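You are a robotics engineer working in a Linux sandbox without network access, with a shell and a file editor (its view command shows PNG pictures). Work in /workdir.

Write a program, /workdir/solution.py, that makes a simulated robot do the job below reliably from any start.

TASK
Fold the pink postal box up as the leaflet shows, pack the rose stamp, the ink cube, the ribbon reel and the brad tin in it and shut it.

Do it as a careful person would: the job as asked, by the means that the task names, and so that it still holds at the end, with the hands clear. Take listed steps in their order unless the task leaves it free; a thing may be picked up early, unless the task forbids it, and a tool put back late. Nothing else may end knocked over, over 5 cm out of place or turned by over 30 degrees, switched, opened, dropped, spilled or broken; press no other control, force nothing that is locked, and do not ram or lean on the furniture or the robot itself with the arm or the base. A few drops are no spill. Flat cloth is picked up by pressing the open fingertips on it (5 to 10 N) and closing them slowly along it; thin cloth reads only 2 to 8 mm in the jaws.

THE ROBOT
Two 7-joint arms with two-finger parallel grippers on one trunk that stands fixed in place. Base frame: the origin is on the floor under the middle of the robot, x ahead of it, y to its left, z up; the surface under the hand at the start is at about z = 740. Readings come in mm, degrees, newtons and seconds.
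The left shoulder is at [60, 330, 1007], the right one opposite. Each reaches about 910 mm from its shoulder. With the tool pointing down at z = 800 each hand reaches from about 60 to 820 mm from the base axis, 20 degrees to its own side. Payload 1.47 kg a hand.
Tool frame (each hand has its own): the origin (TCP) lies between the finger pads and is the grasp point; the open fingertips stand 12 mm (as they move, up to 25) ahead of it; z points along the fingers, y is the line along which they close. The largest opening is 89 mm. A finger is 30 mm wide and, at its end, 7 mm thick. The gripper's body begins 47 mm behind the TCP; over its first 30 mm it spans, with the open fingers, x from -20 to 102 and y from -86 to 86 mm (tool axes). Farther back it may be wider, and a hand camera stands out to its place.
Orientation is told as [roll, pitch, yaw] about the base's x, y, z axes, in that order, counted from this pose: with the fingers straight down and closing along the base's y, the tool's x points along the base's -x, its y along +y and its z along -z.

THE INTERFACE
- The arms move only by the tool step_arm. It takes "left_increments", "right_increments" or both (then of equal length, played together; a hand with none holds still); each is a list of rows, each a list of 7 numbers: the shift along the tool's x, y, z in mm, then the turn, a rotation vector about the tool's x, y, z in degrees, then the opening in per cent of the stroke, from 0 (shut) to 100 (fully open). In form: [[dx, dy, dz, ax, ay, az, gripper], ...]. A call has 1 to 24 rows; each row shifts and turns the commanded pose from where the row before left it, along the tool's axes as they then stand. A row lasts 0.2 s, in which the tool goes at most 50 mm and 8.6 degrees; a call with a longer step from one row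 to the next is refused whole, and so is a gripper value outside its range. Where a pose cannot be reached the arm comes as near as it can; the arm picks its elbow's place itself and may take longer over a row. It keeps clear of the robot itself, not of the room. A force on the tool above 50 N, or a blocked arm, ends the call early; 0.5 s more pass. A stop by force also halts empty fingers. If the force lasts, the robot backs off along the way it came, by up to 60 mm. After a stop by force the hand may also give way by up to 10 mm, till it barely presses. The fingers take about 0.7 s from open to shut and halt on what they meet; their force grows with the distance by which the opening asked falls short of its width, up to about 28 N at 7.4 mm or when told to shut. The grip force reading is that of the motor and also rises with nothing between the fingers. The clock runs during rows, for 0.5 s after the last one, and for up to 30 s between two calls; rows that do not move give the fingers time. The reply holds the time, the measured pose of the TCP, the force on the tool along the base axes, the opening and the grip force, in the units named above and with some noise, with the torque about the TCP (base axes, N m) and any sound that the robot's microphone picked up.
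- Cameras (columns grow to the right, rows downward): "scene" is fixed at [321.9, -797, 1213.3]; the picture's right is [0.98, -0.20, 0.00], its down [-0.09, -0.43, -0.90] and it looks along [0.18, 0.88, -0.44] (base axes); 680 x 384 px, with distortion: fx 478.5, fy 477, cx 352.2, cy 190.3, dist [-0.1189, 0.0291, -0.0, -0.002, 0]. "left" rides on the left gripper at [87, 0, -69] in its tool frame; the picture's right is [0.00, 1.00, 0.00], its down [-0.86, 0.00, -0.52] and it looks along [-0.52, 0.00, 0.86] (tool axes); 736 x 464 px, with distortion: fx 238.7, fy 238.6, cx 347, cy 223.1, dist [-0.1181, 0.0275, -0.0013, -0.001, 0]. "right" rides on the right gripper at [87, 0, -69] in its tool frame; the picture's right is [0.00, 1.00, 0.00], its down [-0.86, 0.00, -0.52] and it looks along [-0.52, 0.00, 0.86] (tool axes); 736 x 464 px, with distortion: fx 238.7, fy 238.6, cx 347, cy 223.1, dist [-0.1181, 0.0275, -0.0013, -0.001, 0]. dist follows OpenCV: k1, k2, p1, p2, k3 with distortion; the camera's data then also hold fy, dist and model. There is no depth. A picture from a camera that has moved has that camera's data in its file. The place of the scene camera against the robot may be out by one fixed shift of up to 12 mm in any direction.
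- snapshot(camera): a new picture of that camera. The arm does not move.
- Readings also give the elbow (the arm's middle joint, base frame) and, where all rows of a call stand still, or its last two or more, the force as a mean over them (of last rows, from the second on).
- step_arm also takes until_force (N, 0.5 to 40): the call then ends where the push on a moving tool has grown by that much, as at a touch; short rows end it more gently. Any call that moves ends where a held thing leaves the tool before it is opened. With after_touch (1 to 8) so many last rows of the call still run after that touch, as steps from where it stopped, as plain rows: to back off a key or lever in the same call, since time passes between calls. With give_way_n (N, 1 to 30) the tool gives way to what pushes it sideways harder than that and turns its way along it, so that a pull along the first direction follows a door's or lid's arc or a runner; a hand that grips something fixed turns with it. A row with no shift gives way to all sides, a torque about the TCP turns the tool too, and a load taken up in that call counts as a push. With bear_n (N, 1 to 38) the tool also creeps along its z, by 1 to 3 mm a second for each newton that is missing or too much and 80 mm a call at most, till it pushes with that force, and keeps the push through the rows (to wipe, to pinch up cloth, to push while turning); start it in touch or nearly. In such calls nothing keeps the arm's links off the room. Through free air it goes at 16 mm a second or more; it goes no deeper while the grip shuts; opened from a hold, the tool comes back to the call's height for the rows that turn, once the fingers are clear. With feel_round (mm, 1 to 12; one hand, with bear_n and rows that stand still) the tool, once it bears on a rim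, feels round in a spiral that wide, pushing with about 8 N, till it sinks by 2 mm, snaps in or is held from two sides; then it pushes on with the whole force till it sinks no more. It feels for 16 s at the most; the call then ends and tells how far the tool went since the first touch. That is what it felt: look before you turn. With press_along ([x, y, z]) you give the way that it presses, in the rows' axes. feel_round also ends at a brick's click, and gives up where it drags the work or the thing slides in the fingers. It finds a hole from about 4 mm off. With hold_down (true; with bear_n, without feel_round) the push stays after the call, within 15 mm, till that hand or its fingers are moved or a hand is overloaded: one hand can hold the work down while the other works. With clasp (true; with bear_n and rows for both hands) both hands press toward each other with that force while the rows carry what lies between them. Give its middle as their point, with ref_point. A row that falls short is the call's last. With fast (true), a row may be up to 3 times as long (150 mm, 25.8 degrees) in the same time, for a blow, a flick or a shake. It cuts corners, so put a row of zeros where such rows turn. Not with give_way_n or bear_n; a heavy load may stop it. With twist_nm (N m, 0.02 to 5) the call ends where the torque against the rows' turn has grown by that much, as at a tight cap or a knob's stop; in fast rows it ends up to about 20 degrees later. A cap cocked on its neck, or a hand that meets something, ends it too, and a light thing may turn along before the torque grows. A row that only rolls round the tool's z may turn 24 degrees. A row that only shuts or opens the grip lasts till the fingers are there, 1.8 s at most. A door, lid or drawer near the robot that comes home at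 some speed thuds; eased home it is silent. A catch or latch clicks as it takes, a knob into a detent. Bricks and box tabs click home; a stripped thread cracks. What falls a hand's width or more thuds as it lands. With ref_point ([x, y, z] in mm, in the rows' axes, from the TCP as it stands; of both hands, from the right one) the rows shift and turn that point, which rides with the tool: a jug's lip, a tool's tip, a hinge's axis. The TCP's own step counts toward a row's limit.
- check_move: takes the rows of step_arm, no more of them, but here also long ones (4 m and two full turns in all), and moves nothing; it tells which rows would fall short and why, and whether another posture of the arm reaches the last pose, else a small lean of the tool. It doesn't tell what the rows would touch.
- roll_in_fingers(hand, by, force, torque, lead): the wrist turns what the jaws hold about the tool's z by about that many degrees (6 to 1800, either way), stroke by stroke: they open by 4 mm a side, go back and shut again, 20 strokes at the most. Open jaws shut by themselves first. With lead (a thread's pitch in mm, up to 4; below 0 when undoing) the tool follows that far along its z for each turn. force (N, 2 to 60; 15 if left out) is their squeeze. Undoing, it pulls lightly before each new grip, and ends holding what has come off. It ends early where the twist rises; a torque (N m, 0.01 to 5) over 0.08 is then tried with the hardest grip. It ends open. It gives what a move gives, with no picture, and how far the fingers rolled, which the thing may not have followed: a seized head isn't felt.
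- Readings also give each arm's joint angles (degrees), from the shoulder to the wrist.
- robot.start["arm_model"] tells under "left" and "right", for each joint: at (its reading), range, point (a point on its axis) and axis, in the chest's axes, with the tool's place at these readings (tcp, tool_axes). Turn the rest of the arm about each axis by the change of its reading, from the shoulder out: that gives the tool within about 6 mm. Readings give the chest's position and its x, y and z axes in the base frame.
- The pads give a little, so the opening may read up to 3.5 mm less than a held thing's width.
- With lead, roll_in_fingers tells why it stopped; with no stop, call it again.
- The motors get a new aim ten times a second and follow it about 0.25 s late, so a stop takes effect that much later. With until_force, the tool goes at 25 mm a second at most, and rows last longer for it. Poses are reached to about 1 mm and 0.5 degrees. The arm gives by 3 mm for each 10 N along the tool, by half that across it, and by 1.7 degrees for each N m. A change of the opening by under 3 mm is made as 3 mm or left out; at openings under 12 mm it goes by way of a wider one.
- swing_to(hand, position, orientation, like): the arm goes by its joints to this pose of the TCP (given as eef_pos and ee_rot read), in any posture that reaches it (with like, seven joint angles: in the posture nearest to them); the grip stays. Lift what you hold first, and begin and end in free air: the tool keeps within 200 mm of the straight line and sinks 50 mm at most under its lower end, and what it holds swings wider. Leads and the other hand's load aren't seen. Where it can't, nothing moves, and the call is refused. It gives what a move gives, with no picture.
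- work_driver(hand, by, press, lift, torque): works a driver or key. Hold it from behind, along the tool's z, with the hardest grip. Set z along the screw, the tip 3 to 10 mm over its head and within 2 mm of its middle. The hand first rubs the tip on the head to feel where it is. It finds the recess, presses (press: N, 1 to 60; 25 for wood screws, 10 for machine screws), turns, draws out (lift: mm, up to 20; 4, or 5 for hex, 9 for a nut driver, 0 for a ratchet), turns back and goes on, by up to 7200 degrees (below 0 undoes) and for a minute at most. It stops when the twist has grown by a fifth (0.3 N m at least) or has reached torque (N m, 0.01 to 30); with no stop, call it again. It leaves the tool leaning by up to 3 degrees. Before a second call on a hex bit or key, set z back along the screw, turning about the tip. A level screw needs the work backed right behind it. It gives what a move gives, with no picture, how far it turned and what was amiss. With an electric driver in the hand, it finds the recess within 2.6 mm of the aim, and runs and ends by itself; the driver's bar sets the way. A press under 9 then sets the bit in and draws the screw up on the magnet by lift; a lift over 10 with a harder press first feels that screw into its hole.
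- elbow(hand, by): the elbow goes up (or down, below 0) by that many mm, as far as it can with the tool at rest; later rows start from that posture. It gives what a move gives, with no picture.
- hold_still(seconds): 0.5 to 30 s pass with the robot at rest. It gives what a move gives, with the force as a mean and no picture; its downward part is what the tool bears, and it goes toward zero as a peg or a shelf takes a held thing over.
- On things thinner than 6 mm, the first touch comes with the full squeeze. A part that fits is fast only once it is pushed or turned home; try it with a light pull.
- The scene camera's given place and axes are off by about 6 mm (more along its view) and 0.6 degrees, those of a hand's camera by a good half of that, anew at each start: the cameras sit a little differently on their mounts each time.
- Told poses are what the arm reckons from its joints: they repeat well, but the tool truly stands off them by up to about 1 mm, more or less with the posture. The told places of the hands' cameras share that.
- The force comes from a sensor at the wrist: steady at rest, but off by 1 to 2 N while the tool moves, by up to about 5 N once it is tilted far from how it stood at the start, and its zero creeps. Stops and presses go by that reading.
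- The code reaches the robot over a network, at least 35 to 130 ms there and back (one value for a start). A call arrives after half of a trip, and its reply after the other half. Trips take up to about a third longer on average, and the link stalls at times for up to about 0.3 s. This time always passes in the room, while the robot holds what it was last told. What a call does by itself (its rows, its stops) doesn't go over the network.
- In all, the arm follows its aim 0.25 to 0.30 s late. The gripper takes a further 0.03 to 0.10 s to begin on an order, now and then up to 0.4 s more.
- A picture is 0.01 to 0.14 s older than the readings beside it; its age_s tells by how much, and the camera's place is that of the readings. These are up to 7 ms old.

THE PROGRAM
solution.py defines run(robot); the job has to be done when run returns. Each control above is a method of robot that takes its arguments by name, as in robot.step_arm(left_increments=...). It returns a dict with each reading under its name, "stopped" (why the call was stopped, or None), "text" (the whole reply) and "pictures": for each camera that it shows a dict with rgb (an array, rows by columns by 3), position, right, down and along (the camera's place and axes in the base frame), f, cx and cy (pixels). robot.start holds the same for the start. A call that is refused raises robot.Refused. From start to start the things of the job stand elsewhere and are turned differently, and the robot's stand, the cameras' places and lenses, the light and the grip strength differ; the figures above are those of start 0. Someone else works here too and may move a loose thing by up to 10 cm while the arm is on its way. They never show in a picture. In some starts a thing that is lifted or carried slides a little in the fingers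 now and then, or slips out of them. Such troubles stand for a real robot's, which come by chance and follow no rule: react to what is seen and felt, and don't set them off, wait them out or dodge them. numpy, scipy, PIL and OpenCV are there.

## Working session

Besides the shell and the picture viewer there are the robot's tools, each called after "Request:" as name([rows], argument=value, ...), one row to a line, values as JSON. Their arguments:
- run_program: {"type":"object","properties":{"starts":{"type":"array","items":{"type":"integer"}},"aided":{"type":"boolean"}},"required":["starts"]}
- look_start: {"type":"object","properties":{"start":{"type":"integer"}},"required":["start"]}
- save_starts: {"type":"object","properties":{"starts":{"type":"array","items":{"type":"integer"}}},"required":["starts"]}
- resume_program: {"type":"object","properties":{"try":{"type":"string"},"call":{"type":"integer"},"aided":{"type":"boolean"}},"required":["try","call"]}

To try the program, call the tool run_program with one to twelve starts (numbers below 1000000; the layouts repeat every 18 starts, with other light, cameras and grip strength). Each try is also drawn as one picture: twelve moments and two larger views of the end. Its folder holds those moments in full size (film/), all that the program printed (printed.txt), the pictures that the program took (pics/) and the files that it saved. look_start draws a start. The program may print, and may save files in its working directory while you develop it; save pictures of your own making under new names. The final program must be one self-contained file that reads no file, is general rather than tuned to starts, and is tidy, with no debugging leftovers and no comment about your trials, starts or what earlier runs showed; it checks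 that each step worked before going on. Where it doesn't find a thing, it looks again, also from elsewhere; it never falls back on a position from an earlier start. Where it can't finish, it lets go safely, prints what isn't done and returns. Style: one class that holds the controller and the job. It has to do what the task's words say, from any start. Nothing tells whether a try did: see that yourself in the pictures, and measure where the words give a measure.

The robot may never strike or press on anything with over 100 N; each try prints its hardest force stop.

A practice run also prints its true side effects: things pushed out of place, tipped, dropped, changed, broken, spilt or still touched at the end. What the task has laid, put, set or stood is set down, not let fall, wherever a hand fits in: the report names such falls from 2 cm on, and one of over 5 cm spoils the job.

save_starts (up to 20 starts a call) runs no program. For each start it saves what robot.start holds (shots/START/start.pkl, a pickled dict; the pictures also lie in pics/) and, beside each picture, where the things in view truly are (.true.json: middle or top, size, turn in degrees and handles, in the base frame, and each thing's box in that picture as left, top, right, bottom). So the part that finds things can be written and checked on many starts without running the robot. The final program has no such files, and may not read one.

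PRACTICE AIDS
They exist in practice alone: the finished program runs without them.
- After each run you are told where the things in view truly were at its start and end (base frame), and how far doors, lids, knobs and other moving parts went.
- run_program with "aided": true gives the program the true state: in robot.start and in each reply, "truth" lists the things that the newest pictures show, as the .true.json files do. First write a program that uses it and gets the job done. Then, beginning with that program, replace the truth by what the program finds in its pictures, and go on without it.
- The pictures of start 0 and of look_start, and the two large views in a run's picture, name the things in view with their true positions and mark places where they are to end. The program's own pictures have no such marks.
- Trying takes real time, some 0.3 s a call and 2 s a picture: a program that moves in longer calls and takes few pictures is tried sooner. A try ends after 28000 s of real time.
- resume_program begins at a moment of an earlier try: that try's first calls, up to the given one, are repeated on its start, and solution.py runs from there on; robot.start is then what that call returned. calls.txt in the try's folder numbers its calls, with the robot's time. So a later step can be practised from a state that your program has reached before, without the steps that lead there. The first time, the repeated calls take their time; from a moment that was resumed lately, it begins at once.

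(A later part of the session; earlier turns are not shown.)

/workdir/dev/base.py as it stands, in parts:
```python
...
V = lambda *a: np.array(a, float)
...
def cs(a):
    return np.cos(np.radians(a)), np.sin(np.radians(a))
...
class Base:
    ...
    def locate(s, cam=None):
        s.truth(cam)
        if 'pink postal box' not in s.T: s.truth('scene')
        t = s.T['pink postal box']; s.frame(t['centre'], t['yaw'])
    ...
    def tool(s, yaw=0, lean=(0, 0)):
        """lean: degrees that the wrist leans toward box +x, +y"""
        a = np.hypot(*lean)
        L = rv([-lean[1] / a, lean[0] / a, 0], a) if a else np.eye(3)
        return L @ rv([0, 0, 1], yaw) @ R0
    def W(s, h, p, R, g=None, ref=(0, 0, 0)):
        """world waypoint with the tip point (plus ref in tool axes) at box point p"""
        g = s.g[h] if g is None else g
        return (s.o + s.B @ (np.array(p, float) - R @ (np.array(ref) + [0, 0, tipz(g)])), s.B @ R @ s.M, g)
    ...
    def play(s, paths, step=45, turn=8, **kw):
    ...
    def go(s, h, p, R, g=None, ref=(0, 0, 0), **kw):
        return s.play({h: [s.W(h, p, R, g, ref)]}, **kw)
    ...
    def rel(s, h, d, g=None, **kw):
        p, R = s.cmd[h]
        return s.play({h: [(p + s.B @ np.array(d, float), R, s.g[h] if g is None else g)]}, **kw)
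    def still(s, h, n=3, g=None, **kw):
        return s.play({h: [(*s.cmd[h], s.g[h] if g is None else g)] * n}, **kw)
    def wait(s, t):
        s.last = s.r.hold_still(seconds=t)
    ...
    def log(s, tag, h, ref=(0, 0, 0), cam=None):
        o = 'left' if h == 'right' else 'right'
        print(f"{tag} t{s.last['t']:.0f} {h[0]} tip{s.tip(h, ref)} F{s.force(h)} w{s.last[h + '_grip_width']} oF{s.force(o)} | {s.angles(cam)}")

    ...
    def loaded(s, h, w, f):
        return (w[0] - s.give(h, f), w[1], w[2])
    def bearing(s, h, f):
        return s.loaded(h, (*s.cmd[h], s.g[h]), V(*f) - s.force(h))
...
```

Request:
resume_program(try="048_start17", call=99, aided=true)

```text
start 17: the program ran to its end; ended at 237 s after 46 calls; force stops 0; side effects: none; picture: runs/049_start17/film.png
truly, at the start (base frame, mm): pink postal box middle [414.0, 24.0, 741.0], turned -171.0 degrees; rose stamp middle [601.0, -68.0, 750.0], turned 28.0 degrees; pink postal box inside top [415.0, 23.0, 743.0], turned -171.0 degrees; ink cube middle [623.0, 87.0, 750.0], turned 8.0 degrees; ribbon reel middle [641.0, -158.0, 750.0], turned 55.0 degrees; brad tin middle [613.0, -347.0, 750.0], turned 116.0 degrees; pink postal box lid flap middle [464.0, -278.0, 741.0], turned to 0.0 degrees (shut 90.0, open 0.0); pink postal box lid middle [448.0, -182.0, 741.0], turned to 0.0 degrees (shut 90.0, open 0.0); pink postal box right lid wing middle [353.0, -201.0, 741.0], turned to 0.0 degrees (shut 90.0, open 0.0); pink postal box front wall middle [397.0, 130.0, 741.0], turned to -0.0 degrees (shut 90.0, open 0.0); pink postal box wall top middle [393.0, 159.0, 741.0], turned to -0.0 degrees (shut 90.0, open 0.0); pink postal box inner wall middle [388.0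, 187.0, 741.0], turned to -0.0 degrees (shut 90.0, open 0.0); pink postal box left lid wing middle [544.0, -170.0, 741.0], turned to 0.0 degrees (shut 90.0, open 0.0); pink postal box right front ear middle [292.0, 113.0, 741.0], turned to -0.0 degrees (shut 90.0, open 0.0); pink postal box back wall middle [432.0, -82.0, 741.0], turned to -0.0 degrees (shut 90.0, open 0.0); pink postal box left front ear middle [503.0, 148.0, 741.0], turned to -0.0 degrees (shut 90.0, open 0.0)
truly, at the end (base frame, mm): pink postal box middle [414.0, 23.0, 741.0], turned -171.0 degrees; rose stamp middle [601.0, -68.0, 750.0], turned 28.0 degrees; pink postal box inside top [414.0, 21.0, 743.0], turned -171.0 degrees; ink cube middle [623.0, 87.0, 750.0], turned 8.0 degrees; ribbon reel middle [641.0, -158.0, 750.0], turned 55.0 degrees; brad tin middle [613.0, -347.0, 750.0], turned 116.0 degrees; pink postal box wall top middle [402.0, 101.0, 792.0], turned to 91.1 degrees (shut 90.0, open 0.0); pink postal box front wall middle [401.0, 104.0, 767.0], turned to 89.5 degrees (shut 90.0, open 0.0); pink postal box inner wall middle [402.0, 97.0, 767.0], turned to 88.1 degrees (shut 90.0, open 0.0); pink postal box lid flap middle [453.0, -227.0, 875.0], turned to 51.8 degrees (shut 90.0, open 0.0); pink postal box left front ear middle [453.0, 109.0, 767.0], turned to 89.6 degrees (shut 90.0, open 0.0); pink postal box right side middle [334.0, 11.0, 767.0], turned to 91.4 degrees (shut 90.0, open 0.0); pink postal box left side middle [494.0, 36.0, 767.0], turned to 89.7 degrees (shut 90.0, open 0.0); pink postal box lid middle [443.0, -163.0, 812.0], turned to -0.3 degrees (shut 90.0, open 0.0); pink postal box left lid wing middle [531.0, -144.0, 826.0], turned to 47.4 degrees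 (shut 90.0, open 0.0); pink postal box right lid wing middle [353.0, -171.0, 826.0], turned to 47.5 degrees (shut 90.0, open 0.0)
truly, parts that move: pink postal box lid flap turns from 90 (shut) to 0 (open) degrees: 0 at the start, -0.2 to 103 on the way, 51.8 at the end; pink postal box lid turns from 90 (shut) to 0 (open) degrees: 0 at the start, -1.4 to 10.8 on the way, -0.3 at the end; pink postal box right lid wing turns from 90 (shut) to 0 (open) degrees: 0 at the start, -0.1 to 95.8 on the way, 47.5 at the end; pink postal box front wall turns from 90 (shut) to 0 (open) degrees: -0 at the start, -0 to 90.3 on the way, 89.5 at the end; pink postal box wall top turns from 90 (shut) to 0 (open) degrees: -0 at the start, -0 to 92.9 on the way, 91.1 at the end; pink postal box inner wall turns from 90 (shut) to 0 (open) degrees: -0 at the start, -0 to 88.1 on the way, 88.1 at the end; pink postal box left lid wing turns from 90 (shut) to 0 (open) degrees: 0 at the start, 0 to 95.6 on the way, 47.4 at the end; pink postal box right front ear turns from 90 (shut) to 0 (open) degrees: -0 at the start, -0 to -0 on the way, -0 at the end
around t188 r tip[ 106.2 -211.5   91.5] F[-0.  1.  1.] w52.8 oF[ 1.7 -0.4  4.4] | lf=1 box 414,23,742 -171 t0
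pinch t191 r tip[ 106.7 -208.6   90.2] F[-0.2  0.7  1.2] w2.9 oF[-1.8  0.3  7.2] | lf=1 box 414,23,742 -171 t0
48 t193 r tip[  97.3 -197.3  109.9] F[-0.2  2.2  0.2] w3.2 oF[ 1.  -1.1  4.3] | llw=47 lf=1 box 414,22,743 -171 t1
[-0.2, 0.08, -0.09]
96 t195 r tip[  73.6 -192.4  115.9] F[-0.1  2.8  0.2] w3.2 oF[ 0.6 -1.   5.2] | bw=34 llw=96 lf=1 box 414,22,742 -171 t1
[-0.12, 0.08, -0.09] [107.5, -75.2, -98.1, 121.5, -24.9, 51.0, -85.7]
WING t200 r tip[  94.2 -293.9  181.2] F[0.2 1.4 1.4] w26.9 oF[0.8 0.5 8.3] | bw=35 llw=47 lf=1 box 414,23,741 -171 t0
around t206 r tip[-107.4 -209.9   91.8] F[0.  1.4 1.4] w52.8 oF[ 0.4 -0.7  3.7] | bw=34 lf=1 box 414,23,741 -171 t0
pinch t208 r tip[-107.7 -207.4   90.3] F[0.2 1.5 1.4] w2.9 oF[-0.9  0.7  6.5] | bw=36 lid=-1 lf=1 box 414,23,742 -171 t0
48 t210 r tip[ -97.4 -196.2  109.9] F[-0.6  2.4  0.5] w3.2 oF[-1.1 -0.7  6.1] | bw=35 lf=1 rlw=48 box 414,22,743 -171 t1
[-0.24, -0.1, 0.22]
96 t212 r tip[ -73.9 -192.2  115.8] F[-1.1  1.6  0.7] w3.2 oF[-0.1 -1.   5.8] | lid=-1 lf=1 rlw=96 box 415,22,743 -171 t1
[-0.31, -0.06, 0.14] [79.2, -75.5, -93.3, 150.8, -29.8, 49.4, -72.2]
WING t217 r tip[ -94.6 -294.3  180.9] F[0.1 1.2 1.2] w26.9 oF[-1.   0.2  6.3] | bw=35 lf=1 rlw=48 box 414,23,742 -171 t0
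around t223 r tip[  -0.  -257.1  124.8] F[-0.1  1.2  0.9] w52.8 oF[-0.3  0.   7.5] | llw=47 lf=1 rlw=48 box 414,23,741 -171 t0
pinch t224 r tip[   0.1 -255.   123.3] F[0.3 1.6 1.3] w2.9 oF[-0.7  0.   6.3] | llw=47 rlw=48 box 414,23,742 -171 t0
104 t229 r tip[  -0.  -268.3   80.2] F[ 1.3 -0.7  0.3] w2.9 oF[-1.1  0.9  7.6] | llw=47 lf=103 rlw=48 box 414,23,741 -171 t0
[87.9, 16.8, -60.1, 132.5, -22.2, 52.6, 34.2]
FLAP t234 r tip[  -0.7 -243.4  199. ] F[-0.1  0.5  0.2] w26.9 oF[-0.3  1.4  9. ] | llw=47 lf=52 box 414,23,742 -171 t0
free t237 l tip[-2.  80.1 85.8] F[-0.   0.5 -0.1] w31.7 oF[-0.1  0.4  0.4] | llw=47 lf=52 rlw=48 box 414,23,741 -171 t0
```

```bash
cd /workdir
cat >> dev/base.py <<'E'
def lidf(beta, lam):
    c, n = cs(beta); H = V(0, -81.5 - 51.1 * c, 1.5 + 51.1 * n); c, n = cs(beta + lam)
    return H, V(0, -c, n), V(0, n, c)
def axes(x, z): return np.stack([x, np.cross(z, x), z], 1)
def corner(R, d): return np.sign((R.T @ d).round(3)) * V(15, 7, 0)
X, Y, Z = np.eye(3)
E
cat > dev/e.py <<'E'
def job(b, robot, F, K):
    b.mute = ['ear', 'front', 'inner', 'top']
    b.locate(K)
    def vee(A, xo, s=110, psi=None):
        H, e, n = lidf(min(A, 88), max(0, A - 88)); psi = min(55, 180 - A) if psi is None else psi
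        c, m = cs(psi); ca, sa = cs(17); N = V(0, m, -c); R = axes(V(0, c, m), N * ca - X * sa); u = X * ca + N * sa
        p = H + e * s - n * (1.5 + 15 * abs(R[:, 0] @ n)) + X * (xo - 88.7 * ca)
        return b.W(K, p + 44.35 * u, R, 100)
    RF = b.tool(0, (0, 30)); ref = corner(RF, -Y)
    b.play({F: [b.W(F, [-30, 110, 90], b.tool(0, (0, 15)), 0), b.W(F, [-30, 100, 45], RF, 0, ref), b.W(F, [-30, 84, 35], RF, 0, ref)],
            K: [b.W(K, [0, -330, 230], b.tool(-180, (0, -20)), 100), b.W(K, [60, -370, 150], b.tool(-90, (15, -50)), 100), vee(22, 113, 200)]})
    b.play({K: [vee(22, 113)]}); b.log('under', K, cam=K)
    b.play({K: [vee(A, 113) for A in range(30, 95, 8)]}); b.log('94', K, cam=K)
    b.play({K: [vee(A, 113) for A in range(100, 125, 6)]}); b.log('124', K, cam='all')
    RF = b.tool(45, (-18, 8)); ref = corner(RF, X)
    def push(A, x):
        H, e, n = lidf(88, A - 88); return b.W(F, H + e * 112 + n * 25 - X * x, RF, 0, ref)
    b.play({F: [b.W(F, [-40, 110, 50], b.tool(0, (0, 30)), 0), b.W(F, [-135, 105, 90], b.tool(15, (-10, 20)), 0), push(124, 140), push(124, 113)]}); b.log('F ready', F, cam='all')
    sq = lambda A, x, f: {F: b.loaded(F, push(A, x), -X * f), K: b.loaded(K, vee(A, x), X * f)}
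    def both(ws, **kw): b.play({h: [w[h] for w in ws] for h in (F, K)}, **kw)
    both([sq(124, x, f) for x, f in [(103, 0), (95, 1), (88, 2), (82, 4), (78, 5), (75.5, 5.5)]]); b.log('squeezed', F, cam='all')
    for As in [(128, 132, 136), (140, 144, 148), (152, 155, 158)]:
        both([sq(A, 75.5, 5.5) for A in As]); b.log(f'{As[-1]}', F, cam='all')
    both([sq(158, x, f) for x, f in [(80, 2), (88, 0)]]); b.log('loose', F, cam='all')
    b.rel(F, [-30, 20, 40]); b.rel(K, [0, -4, 10]); b.log('K up 10', K, cam='all')
    b.rel(K, [0, -20, 50]); b.log('K up', K, cam='all'); b.wait(10); b.log('later', K, cam='all')
E
cat dev/base.py dev/e.py > solution.py; python dev/mock.py 17; tail -5 runs/049_start17/calls.txt
```

```text
mock ok 14 calls 34 s; last: later t34 r tip[ 45.6  -1.  143.1] F[6.9 5.  6. ] w88.7 oF[-
141 235.8 s step_arm
142 236.8 s step_arm
143 236.9 s snapshot
144 237.0 s snapshot
145 237.1 s snapshot
```

Request:
resume_program(try="049_start17", call=142, aided=true)

```text
start 17: the program ran to its end; ended at 273 s after 47 calls; force stops 0; side effects: none; picture: runs/050_start17/film.png
truly, at the start (base frame, mm): pink postal box middle [414.0, 24.0, 741.0], turned -171.0 degrees; rose stamp middle [601.0, -68.0, 750.0], turned 28.0 degrees; pink postal box inside top [415.0, 23.0, 743.0], turned -171.0 degrees; ink cube middle [623.0, 87.0, 750.0], turned 8.0 degrees; ribbon reel middle [641.0, -158.0, 750.0], turned 55.0 degrees; brad tin middle [613.0, -347.0, 750.0], turned 116.0 degrees; pink postal box lid flap middle [464.0, -278.0, 741.0], turned to 0.0 degrees (shut 90.0, open 0.0); pink postal box lid middle [448.0, -182.0, 741.0], turned to 0.0 degrees (shut 90.0, open 0.0); pink postal box right lid wing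 middle [353.0, -201.0, 741.0], turned to 0.0 degrees (shut 90.0, open 0.0); pink postal box front wall middle [397.0, 130.0, 741.0], turned to -0.0 degrees (shut 90.0, open 0.0); pink postal box wall top middle [393.0, 159.0, 741.0], turned to -0.0 degrees (shut 90.0, open 0.0); pink postal box inner wall middle [388.0, 187.0, 741.0], turned to -0.0 degrees (shut 90.0, open 0.0); pink postal box left lid wing middle [544.0, -170.0, 741.0], turned to 0.0 degrees (shut 90.0, open 0.0); pink postal box right front ear middle [292.0, 113.0, 741.0], turned to -0.0 degrees (shut 90.0, open 0.0); pink postal box back wall middle [432.0, -82.0, 741.0], turned to -0.0 degrees (shut 90.0, open 0.0); pink postal box left front ear middle [503.0, 148.0, 741.0], turned to -0.0 degrees (shut 90.0, open 0.0)
truly, at the end (base frame, mm): pink postal box middle [274.0, 203.0, 741.0], turned -119.0 degrees; rose stamp middle [601.0, -68.0, 750.0], turned 28.0 degrees; pink postal box inside top [275.0, 202.0, 743.0], turned -119.0 degrees; ink cube middle [623.0, 87.0, 750.0], turned 8.0 degrees; ribbon reel middle [641.0, -158.0, 750.0], turned 55.0 degrees; brad tin middle [613.0, -347.0, 750.0], turned 116.0 degrees; pink postal box lid flap middle [458.0, 99.0, 914.0], turned to 51.9 degrees (shut 90.0, open 0.0); pink postal box right lid wing middle [369.0, 43.0, 844.0], turned to 36.7 degrees (shut 90.0, open 0.0); pink postal box lid middle [421.0, 120.0, 834.0], turned to 10.8 degrees (shut 90.0, open 0.0); pink postal box right back ear middle [316.0, 119.0, 766.0], turned to 90.5 degrees (shut 90.0, open 0.0); pink postal box right side middle [234.0, 132.0, 767.0], turned to 91.4 degrees (shut 90.0, open 0.0); pink postal box back wall middle [362.0, 153.0, 758.0], turned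 to 40.4 degrees (shut 90.0, open 0.0); pink postal box left lid wing middle [457.0, 204.0, 846.0], turned to 47.3 degrees (shut 90.0, open 0.0); pink postal box right front ear middle [180.0, 196.0, 766.0], turned to 89.6 degrees (shut 90.0, open 0.0); pink postal box wall top middle [205.0, 241.0, 792.0], turned to 91.0 degrees (shut 90.0, open 0.0); pink postal box left back ear middle [368.0, 211.0, 767.0], turned to 90.0 degrees (shut 90.0, open 0.0)
truly, parts that move: pink postal box lid flap turns from 90 (shut) to 0 (open) degrees: 0 at the start, -0.1 to 103 on the way, 51.9 at the end; pink postal box lid turns from 90 (shut) to 0 (open) degrees: 0 at the start, -1.4 to 30.8 on the way, 10.8 at the end; pink postal box right lid wing turns from 90 (shut) to 0 (open) degrees: 0 at the start, -0.1 to 95.8 on the way, 36.7 at the end; pink postal box front wall turns from 90 (shut) to 0 (open) degrees: -0 at the start, -0 to 90 on the way, 89.5 at the end; pink postal box wall top turns from 90 (shut) to 0 (open) degrees: -0 at the start, -0 to 92.7 on the way, 91 at the end; pink postal box inner wall turns from 90 (shut) to 0 (open) degrees: -0 at the start, -0 to 88.1 on the way, 88.1 at the end; pink postal box left lid wing turns from 90 (shut) to 0 (open) degrees: 0 at the start, 0 to 95.6 on the way, 47.3 at the end; pink postal box right front ear turns from 90 (shut) to 0 (open) degrees: -0 at the start, -0 to 89.6 on the way, 89.6 at the end
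under t242 r tip[  71.6 -226.5   38.9] F[0.8 1.1 1. ] w89.0 oF[0.  0.3 0.1] | bw=33 llw=47 ls=90 lf=52 rs=91 box 414,22,741 -171 t0
94 t245 r tip[ 70.7 -73.6 155.1] F[1.4 0.9 1.4] w89.0 oF[ 0.1  0.6 -0.1] | bw=85 llw=47 ls=90 lid=6 lf=52 rs=91 box 414,20,748 -171 t4
124 t246 r tip[ 70.7 -13.1 136.6] F[1.5 0.1 1.9] w89.0 oF[-0.4  1.6  0. ] | bw=90 llw=47 ls=90 lid=31 lf=52 rlw=47 rs=91 box 413,20,748 -171 t5
F ready t249 l tip[-127.8   -6.1  127.5] F[0.2 0.4 0.2] w0.0 oF[0.9 1.2 1.3] | bw=53 llw=47 ls=90 lid=13 lf=52 rlw=47 rs=91 box 341,146,741 -149 t0
squeezed t251 l tip[-87.6  -5.6 127.8] F[-0.9  0.3  0.2] w0.0 oF[1.5 1.  1.2] | bw=53 llw=47 ls=90 lid=14 lf=52 rlw=40 rs=91 box 327,165,741 -134 t0
136 t253 l tip[-87.7   9.  109.5] F[0.1 0.4 0.1] w0.0 oF[0.8 0.7 0.9] | bw=53 llw=47 lid=15 lf=52 rlw=37 rs=91 box 318,175,742 -130 t0
148 t255 l tip[-88.9  18.6  87.7] F[-0.6  0.6  0.5] w0.0 oF[1.9 0.3 0.8] | bw=52 llw=47 lid=13 lf=52 rlw=36 rs=91 box 308,185,742 -126 t0
158 t257 l tip[-88.1  23.4  68.3] F[ 0.2 -0.   0.2] w0.0 oF[ 1.4 -0.2  1.1] | bw=46 llw=47 lid=12 lf=56 rlw=37 rs=91 box 274,202,741 -119 t0
loose t258 l tip[-103.3   23.8   67.7] F[0.  0.2 0.2] w0.0 oF[0.6 0.9 0.6] | bw=43 llw=47 lid=11 lf=52 rlw=37 rs=91 box 274,202,741 -119 t0
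K up 10 t260 r tip[43.8 18.6 91.8] F[0.6 0.7 0.7] w89.0 oF[-0.3  0.6  0.1] | bw=42 llw=47 lid=11 lf=52 rlw=37 rs=91 box 274,202,741 -119 t0
K up t262 r tip[ 44.2  -0.8 142.5] F[0.9 0.5 0.8] w89.0 oF[-0.1  0.1  0.1] | bw=40 llw=47 lid=11 lf=52 rlw=37 rs=91 box 274,203,741 -119 t0
later t273 r tip[ 44.2  -0.6 142.2] F[1.  1.  0.7] w89.0 oF[-0.4  0.2  0.2] | bw=40 llw=47 lid=11 lf=52 rlw=37 rs=91 box 274,203,741 -119 t0
```

View /workdir/pics/flat0.png

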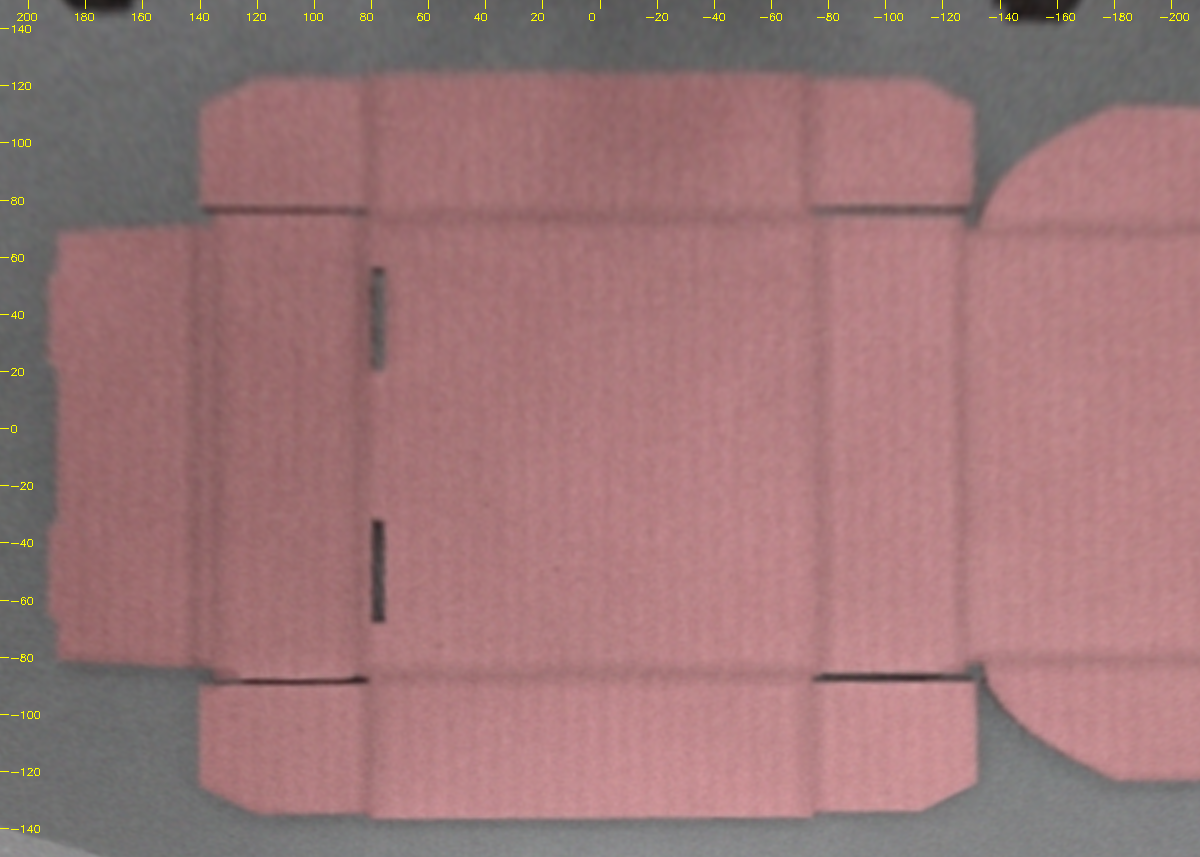

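View /workdir/runs/050_start17/film.png

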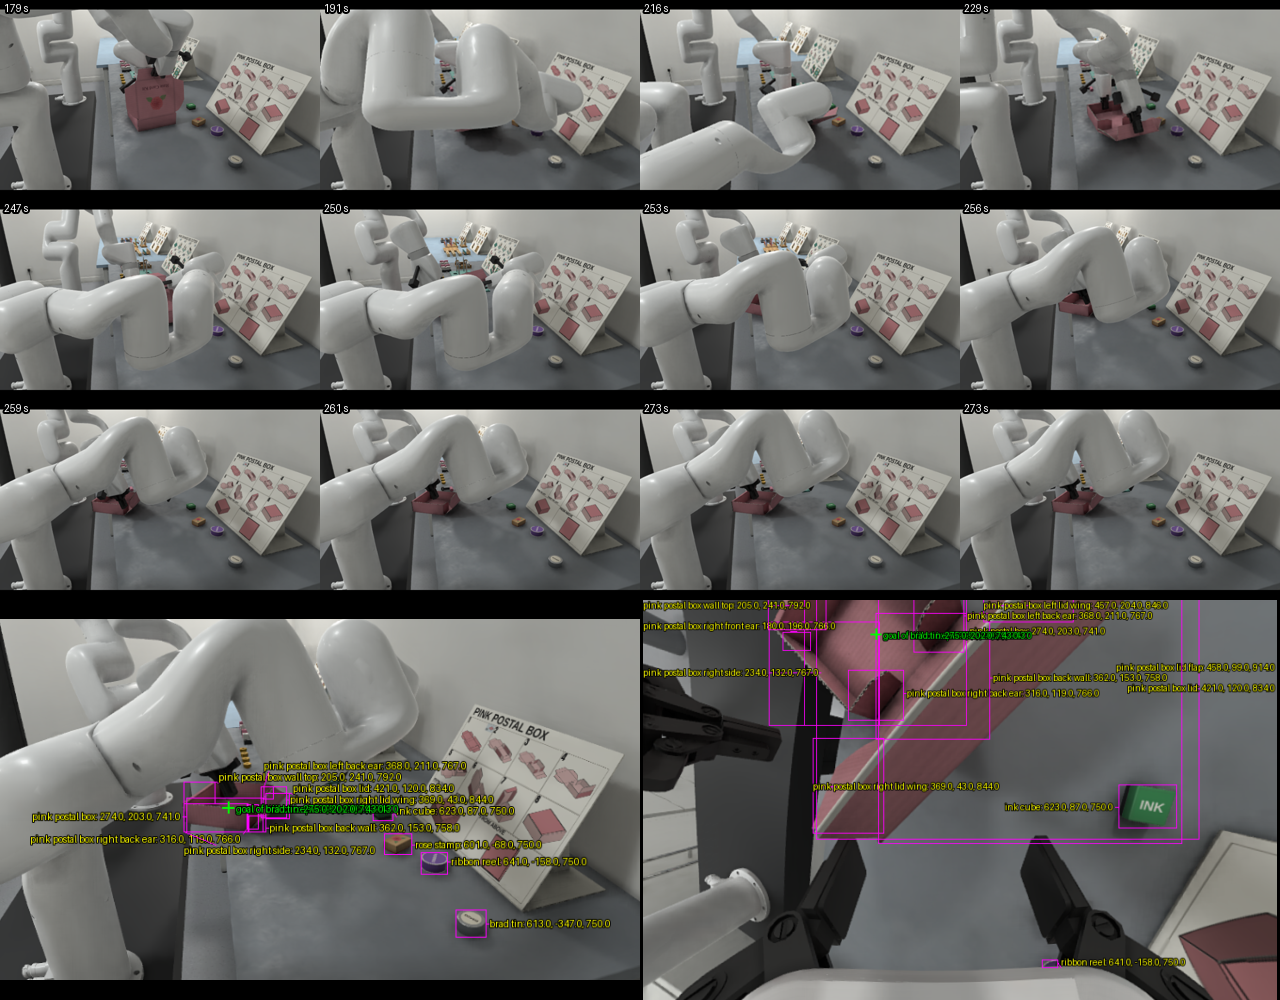

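```bash
cd /workdir
cat >> dev/base.py <<'E'
def vee(b, K, beta, lam, xo, s=120, psi=None):
    H, e, n = lidf(beta, lam); th = 180 - beta - lam; m = th - (min(50, th) if psi is None else psi)
    ca, sa = cs(17); cm, sm = cs(m); u = X * ca + n * sa; z0 = n * ca - X * sa
    R = axes(e * cm + z0 * sm, z0 * cm - e * sm)
    p = H + e * s - n * 1.5 + X * (xo - 88.7 * ca) - R[:, 0] * 15 * np.clip(m / 5, -1, 1) + e * 15 * np.clip(m / 5, -1, 1) * cm
    return b.W(K, p + 44.35 * u, R, 100)
E
cat > dev/e.py <<'E'
def job(b, robot, F, K):
    b.mute = ['ear', 'front', 'inner', 'top', 'side']
    b.locate(K); RF = b.tool(0)
    v = lambda A, xo=113, s=120: vee(b, K, min(A, 88), max(0, A - 88), xo, s)
    b.play({F: [b.W(F, [0, 78.3, 22], RF, 35)],
            K: [b.W(K, [0, -330, 230], b.tool(-180, (0, -20)), 100), b.W(K, [60, -370, 150], b.tool(-90, (15, -50)), 100), v(22, s=200)]})
    b.still(F, 3, g=0); b.play({F: [b.bearing(F, Z * 8)]})
    b.play({K: [v(22)] + [v(A) for A in range(30, 115, 7)]}); b.wait(5); b.log('114', K, cam='all')
    b.play({K: [v(A) for A in (104, 94, 84, 74, 64, 54)]}); b.log('rest', K, cam='all')
    def split(A):
        beta = min(87, 50 + .62 * (A - 66)); return beta, A - beta
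    b.still(F, 2, g=35); b.go(F, [0, 78.3, 100], RF)
    RF = b.tool(45, (-18, 15)); ref = corner(RF, X)
    def push(A, x):
        H, e, n = lidf(*split(A)); return b.W(F, H + e * 115 + n * 25 - X * x, RF, 0, ref)
    A0 = 76
    b.play({F: [b.W(F, [-140, 20, 150], b.tool(20, (-10, 10)), 0), push(A0, 140), push(A0, 113)], K: [vee(b, K, *split(A), 113) for A in (62, 70, A0)]}); b.log('F ready', F, cam='all')
    sq = lambda A, x, f: {F: b.loaded(F, push(A, x), -X * f), K: b.loaded(K, vee(b, K, *split(A), x), X * f)}
    def both(ws, **kw): b.play({h: [w[h] for w in ws] for h in (F, K)}, **kw)
    both([sq(A0, x, f) for x, f in [(103, 0), (95, 1), (88, 2), (82, 4), (78, 5), (75.5, 5.5)]]); b.log('squeezed', F, cam='all')
    for As in [(82, 88, 94, 100), (106, 112, 118, 124), (128, 132, 136, 140), (144, 148, 152, 155, 158)]:
        both([sq(A, 75.5, 5.5) for A in As]); b.log(f'{As[-1]}', F, cam='all')
    both([sq(158, x, f) for x, f in [(80, 2), (88, 0)]]); b.log('loose', F, cam='all')
    b.rel(F, [-30, 20, 40]); b.rel(K, [0, -4, 10]); b.log('K up 10', K, cam='all')
    b.rel(K, [0, -20, 50]); b.log('K up', K, cam='all'); b.wait(10); b.log('later', K, cam='all')
E
cat dev/base.py dev/e.py > solution.py; python dev/mock.py 17
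```

```text
mock ok 18 calls 45 s; last: later t45 r tip[ 45.6   7.4 146.9] F[-5.   6.9  6. ] w88.7 o
```

Request:
resume_program(try="049_start17", call=142, aided=true)

```text
start 17: the program ran to its end; ended at 287 s after 56 calls; force stops 0; side effects: none; picture: runs/051_start17/film.png
truly, at the start (base frame, mm): pink postal box middle [414.0, 24.0, 741.0], turned -171.0 degrees; rose stamp middle [601.0, -68.0, 750.0], turned 28.0 degrees; pink postal box inside top [415.0, 23.0, 743.0], turned -171.0 degrees; ink cube middle [623.0, 87.0, 750.0], turned 8.0 degrees; ribbon reel middle [641.0, -158.0, 750.0], turned 55.0 degrees; brad tin middle [613.0, -347.0, 750.0], turned 116.0 degrees; pink postal box lid flap middle [464.0, -278.0, 741.0], turned to 0.0 degrees (shut 90.0, open 0.0); pink postal box lid middle [448.0, -182.0, 741.0], turned to 0.0 degrees (shut 90.0, open 0.0); pink postal box right lid wing middle [353.0, -201.0, 741.0], turned to 0.0 degrees (shut 90.0, open 0.0); pink postal box front wall middle [397.0, 130.0, 741.0], turned to -0.0 degrees (shut 90.0, open 0.0); pink postal box wall top middle [393.0, 159.0, 741.0], turned to -0.0 degrees (shut 90.0, open 0.0); pink postal box inner wall middle [388.0, 187.0, 741.0], turned to -0.0 degrees (shut 90.0, open 0.0); pink postal box left lid wing middle [544.0, -170.0, 741.0], turned to 0.0 degrees (shut 90.0, open 0.0); pink postal box right front ear middle [292.0, 113.0, 741.0], turned to -0.0 degrees (shut 90.0, open 0.0); pink postal box back wall middle [432.0, -82.0, 741.0], turned to -0.0 degrees (shut 90.0, open 0.0); pink postal box left front ear middle [503.0, 148.0, 741.0], turned to -0.0 degrees (shut 90.0, open 0.0)
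truly, at the end (base frame, mm): pink postal box middle [403.0, 87.0, 741.0], turned -171.0 degrees; rose stamp middle [601.0, -68.0, 750.0], turned 28.0 degrees; ink cube middle [623.0, 87.0, 750.0], turned 8.0 degrees; ribbon reel middle [641.0, -158.0, 750.0], turned 55.0 degrees; brad tin middle [613.0, -347.0, 750.0], turned 116.0 degrees; pink postal box lid middle [413.0, 23.0, 812.0], turned to 114.1 degrees (shut 90.0, open 0.0); pink postal box left lid wing middle [485.0, 48.0, 798.0], turned to 96.2 degrees (shut 90.0, open 0.0); pink postal box lid flap middle [401.0, 103.0, 852.0], turned to 51.6 degrees (shut 90.0, open 0.0); pink postal box right lid wing middle [337.0, 26.0, 798.0], turned to 97.2 degrees (shut 90.0, open 0.0); pink postal box right side middle [323.0, 74.0, 767.0], turned to 90.1 degrees (shut 90.0, open 0.0); pink postal box right back ear middle [334.0, 26.0, 767.0], turned to 172.0 degrees (shut 90.0, open 0.0); pink postal box left side middle [484.0, 99.0, 767.0], turned to 89.1 degrees (shut 90.0, open 0.0); pink postal box back wall middle [419.0, -16.0, 754.0], turned to 29.1 degrees (shut 90.0, open 0.0); pink postal box wall top middle [391.0, 164.0, 793.0], turned to 89.3 degrees (shut 90.0, open 0.0); pink postal box left front ear middle [443.0, 172.0, 767.0], turned to 89.6 degrees (shut 90.0, open 0.0); pink postal box inner wall middle [392.0, 161.0, 767.0], turned to 89.9 degrees (shut 90.0, open 0.0)
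truly, parts that move: pink postal box lid flap turns from 90 (shut) to 0 (open) degrees: 0 at the start, 0 to 51.8 on the way, 51.6 at the end; pink postal box lid turns from 90 (shut) to 0 (open) degrees: 0 at the start, -0.5 to 120.1 on the way, 114.1 at the end; pink postal box right lid wing turns from 90 (shut) to 0 (open) degrees: 0 at the start, 0 to 102.1 on the way, 97.2 at the end; pink postal box front wall turns from 90 (shut) to 0 (open) degrees: -0 at the start, -0 to 90.3 on the way, 89.4 at the end; pink postal box wall top turns from 90 (shut) to 0 (open) degrees: -0 at the start, -0 to 91.1 on the way, 89.3 at the end; pink postal box inner wall turns from 90 (shut) to 0 (open) degrees: -0 at the start, -0 to 89.9 on the way, 89.9 at the end; pink postal box left lid wing turns from 90 (shut) to 0 (open) degrees: 0 at the start, 0 to 96.7 on the way, 96.2 at the end; pink postal box right front ear turns from 90 (shut) to 0 (open) degrees: -0 at the start, -0 to -0 on the way, -0 at the end
114 t253 r tip[ 71.5 -27.3 158.6] F[1.1 0.1 1.2] w89.0 oF[-0.3  1.   6.6] | bw=90 llw=47 lid=22 lf=52 box 414,23,743 -171 t1
rest t256 r tip[  74.5 -183.   138.2] F[0.2 1.2 1.4] w89.0 oF[-0.1  0.5  5.9] | llw=47 lid=9 lf=52 box 413,23,742 -171 t0
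F ready t262 l tip[-128.3 -120.5  159.2] F[-0.2 -0.1  0.2] w0.0 oF[0.6 1.  1. ] | bw=54 llw=47 lid=9 lf=52 rlw=47 box 404,54,741 -170 t0
squeezed t264 l tip[ -91.1 -119.6  157.9] F[-6.6  0.3 -0.5] w0.0 oF[7.  1.  1.3] | bw=51 llw=87 lid=9 lf=52 rlw=91 box 411,69,742 -173 t0
100 t265 l tip[-90.7 -60.  157.7] F[-6.9  0.5  1.9] w0.0 oF[ 7.1 -0.9  4.6] | bw=41 llw=89 lid=36 lf=52 rlw=94 box 403,101,741 -172 t0
124 t267 l tip[-90.1  -6.2 131.9] F[-5.7 -0.9  1.7] w0.0 oF[6.7 2.  4.4] | bw=28 llw=95 lid=83 lf=52 rlw=94 box 402,100,749 -171 t5
140 t269 l tip[-89.8  15.2 103.8] F[-3.6  0.5 -1.2] w0.0 oF[5.7 0.3 6.2] | bw=23 llw=97 lid=96 lf=52 rlw=101 box 401,103,741 -172 t0
158 t271 l tip[-90.3  26.2  70.1] F[-4.8  0.4  0.1] w0.0 oF[4.5 1.  3.8] | bw=21 llw=97 lid=120 lf=52 rlw=102 box 402,87,741 -172 t0
loose t272 l tip[-103.2   26.    69.2] F[0.2 0.4 0.1] w0.0 oF[0.3 0.5 1.4] | bw=29 llw=96 lid=114 lf=52 rlw=97 box 403,86,741 -171 t0
K up 10 t275 r tip[44.8 27.4 95.9] F[0.6 0.7 0.8] w89.0 oF[-0.  -0.1  0.2] | bw=29 llw=96 lid=114 lf=52 rlw=97 box 403,87,741 -171 t0
K up t276 r tip[ 44.8   7.6 146.4] F[0.6 0.7 0.8] w89.0 oF[-0.3 -0.1  0.2] | bw=29 llw=96 lid=114 lf=52 rlw=97 box 403,87,741 -171 t0
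later t287 r tip[ 44.9   7.7 146.2] F[0.7 0.8 0.8] w89.0 oF[-0.2  0.1  0. ] | bw=29 llw=96 lid=114 lf=52 rlw=97 box 403,87,741 -171 t0
```

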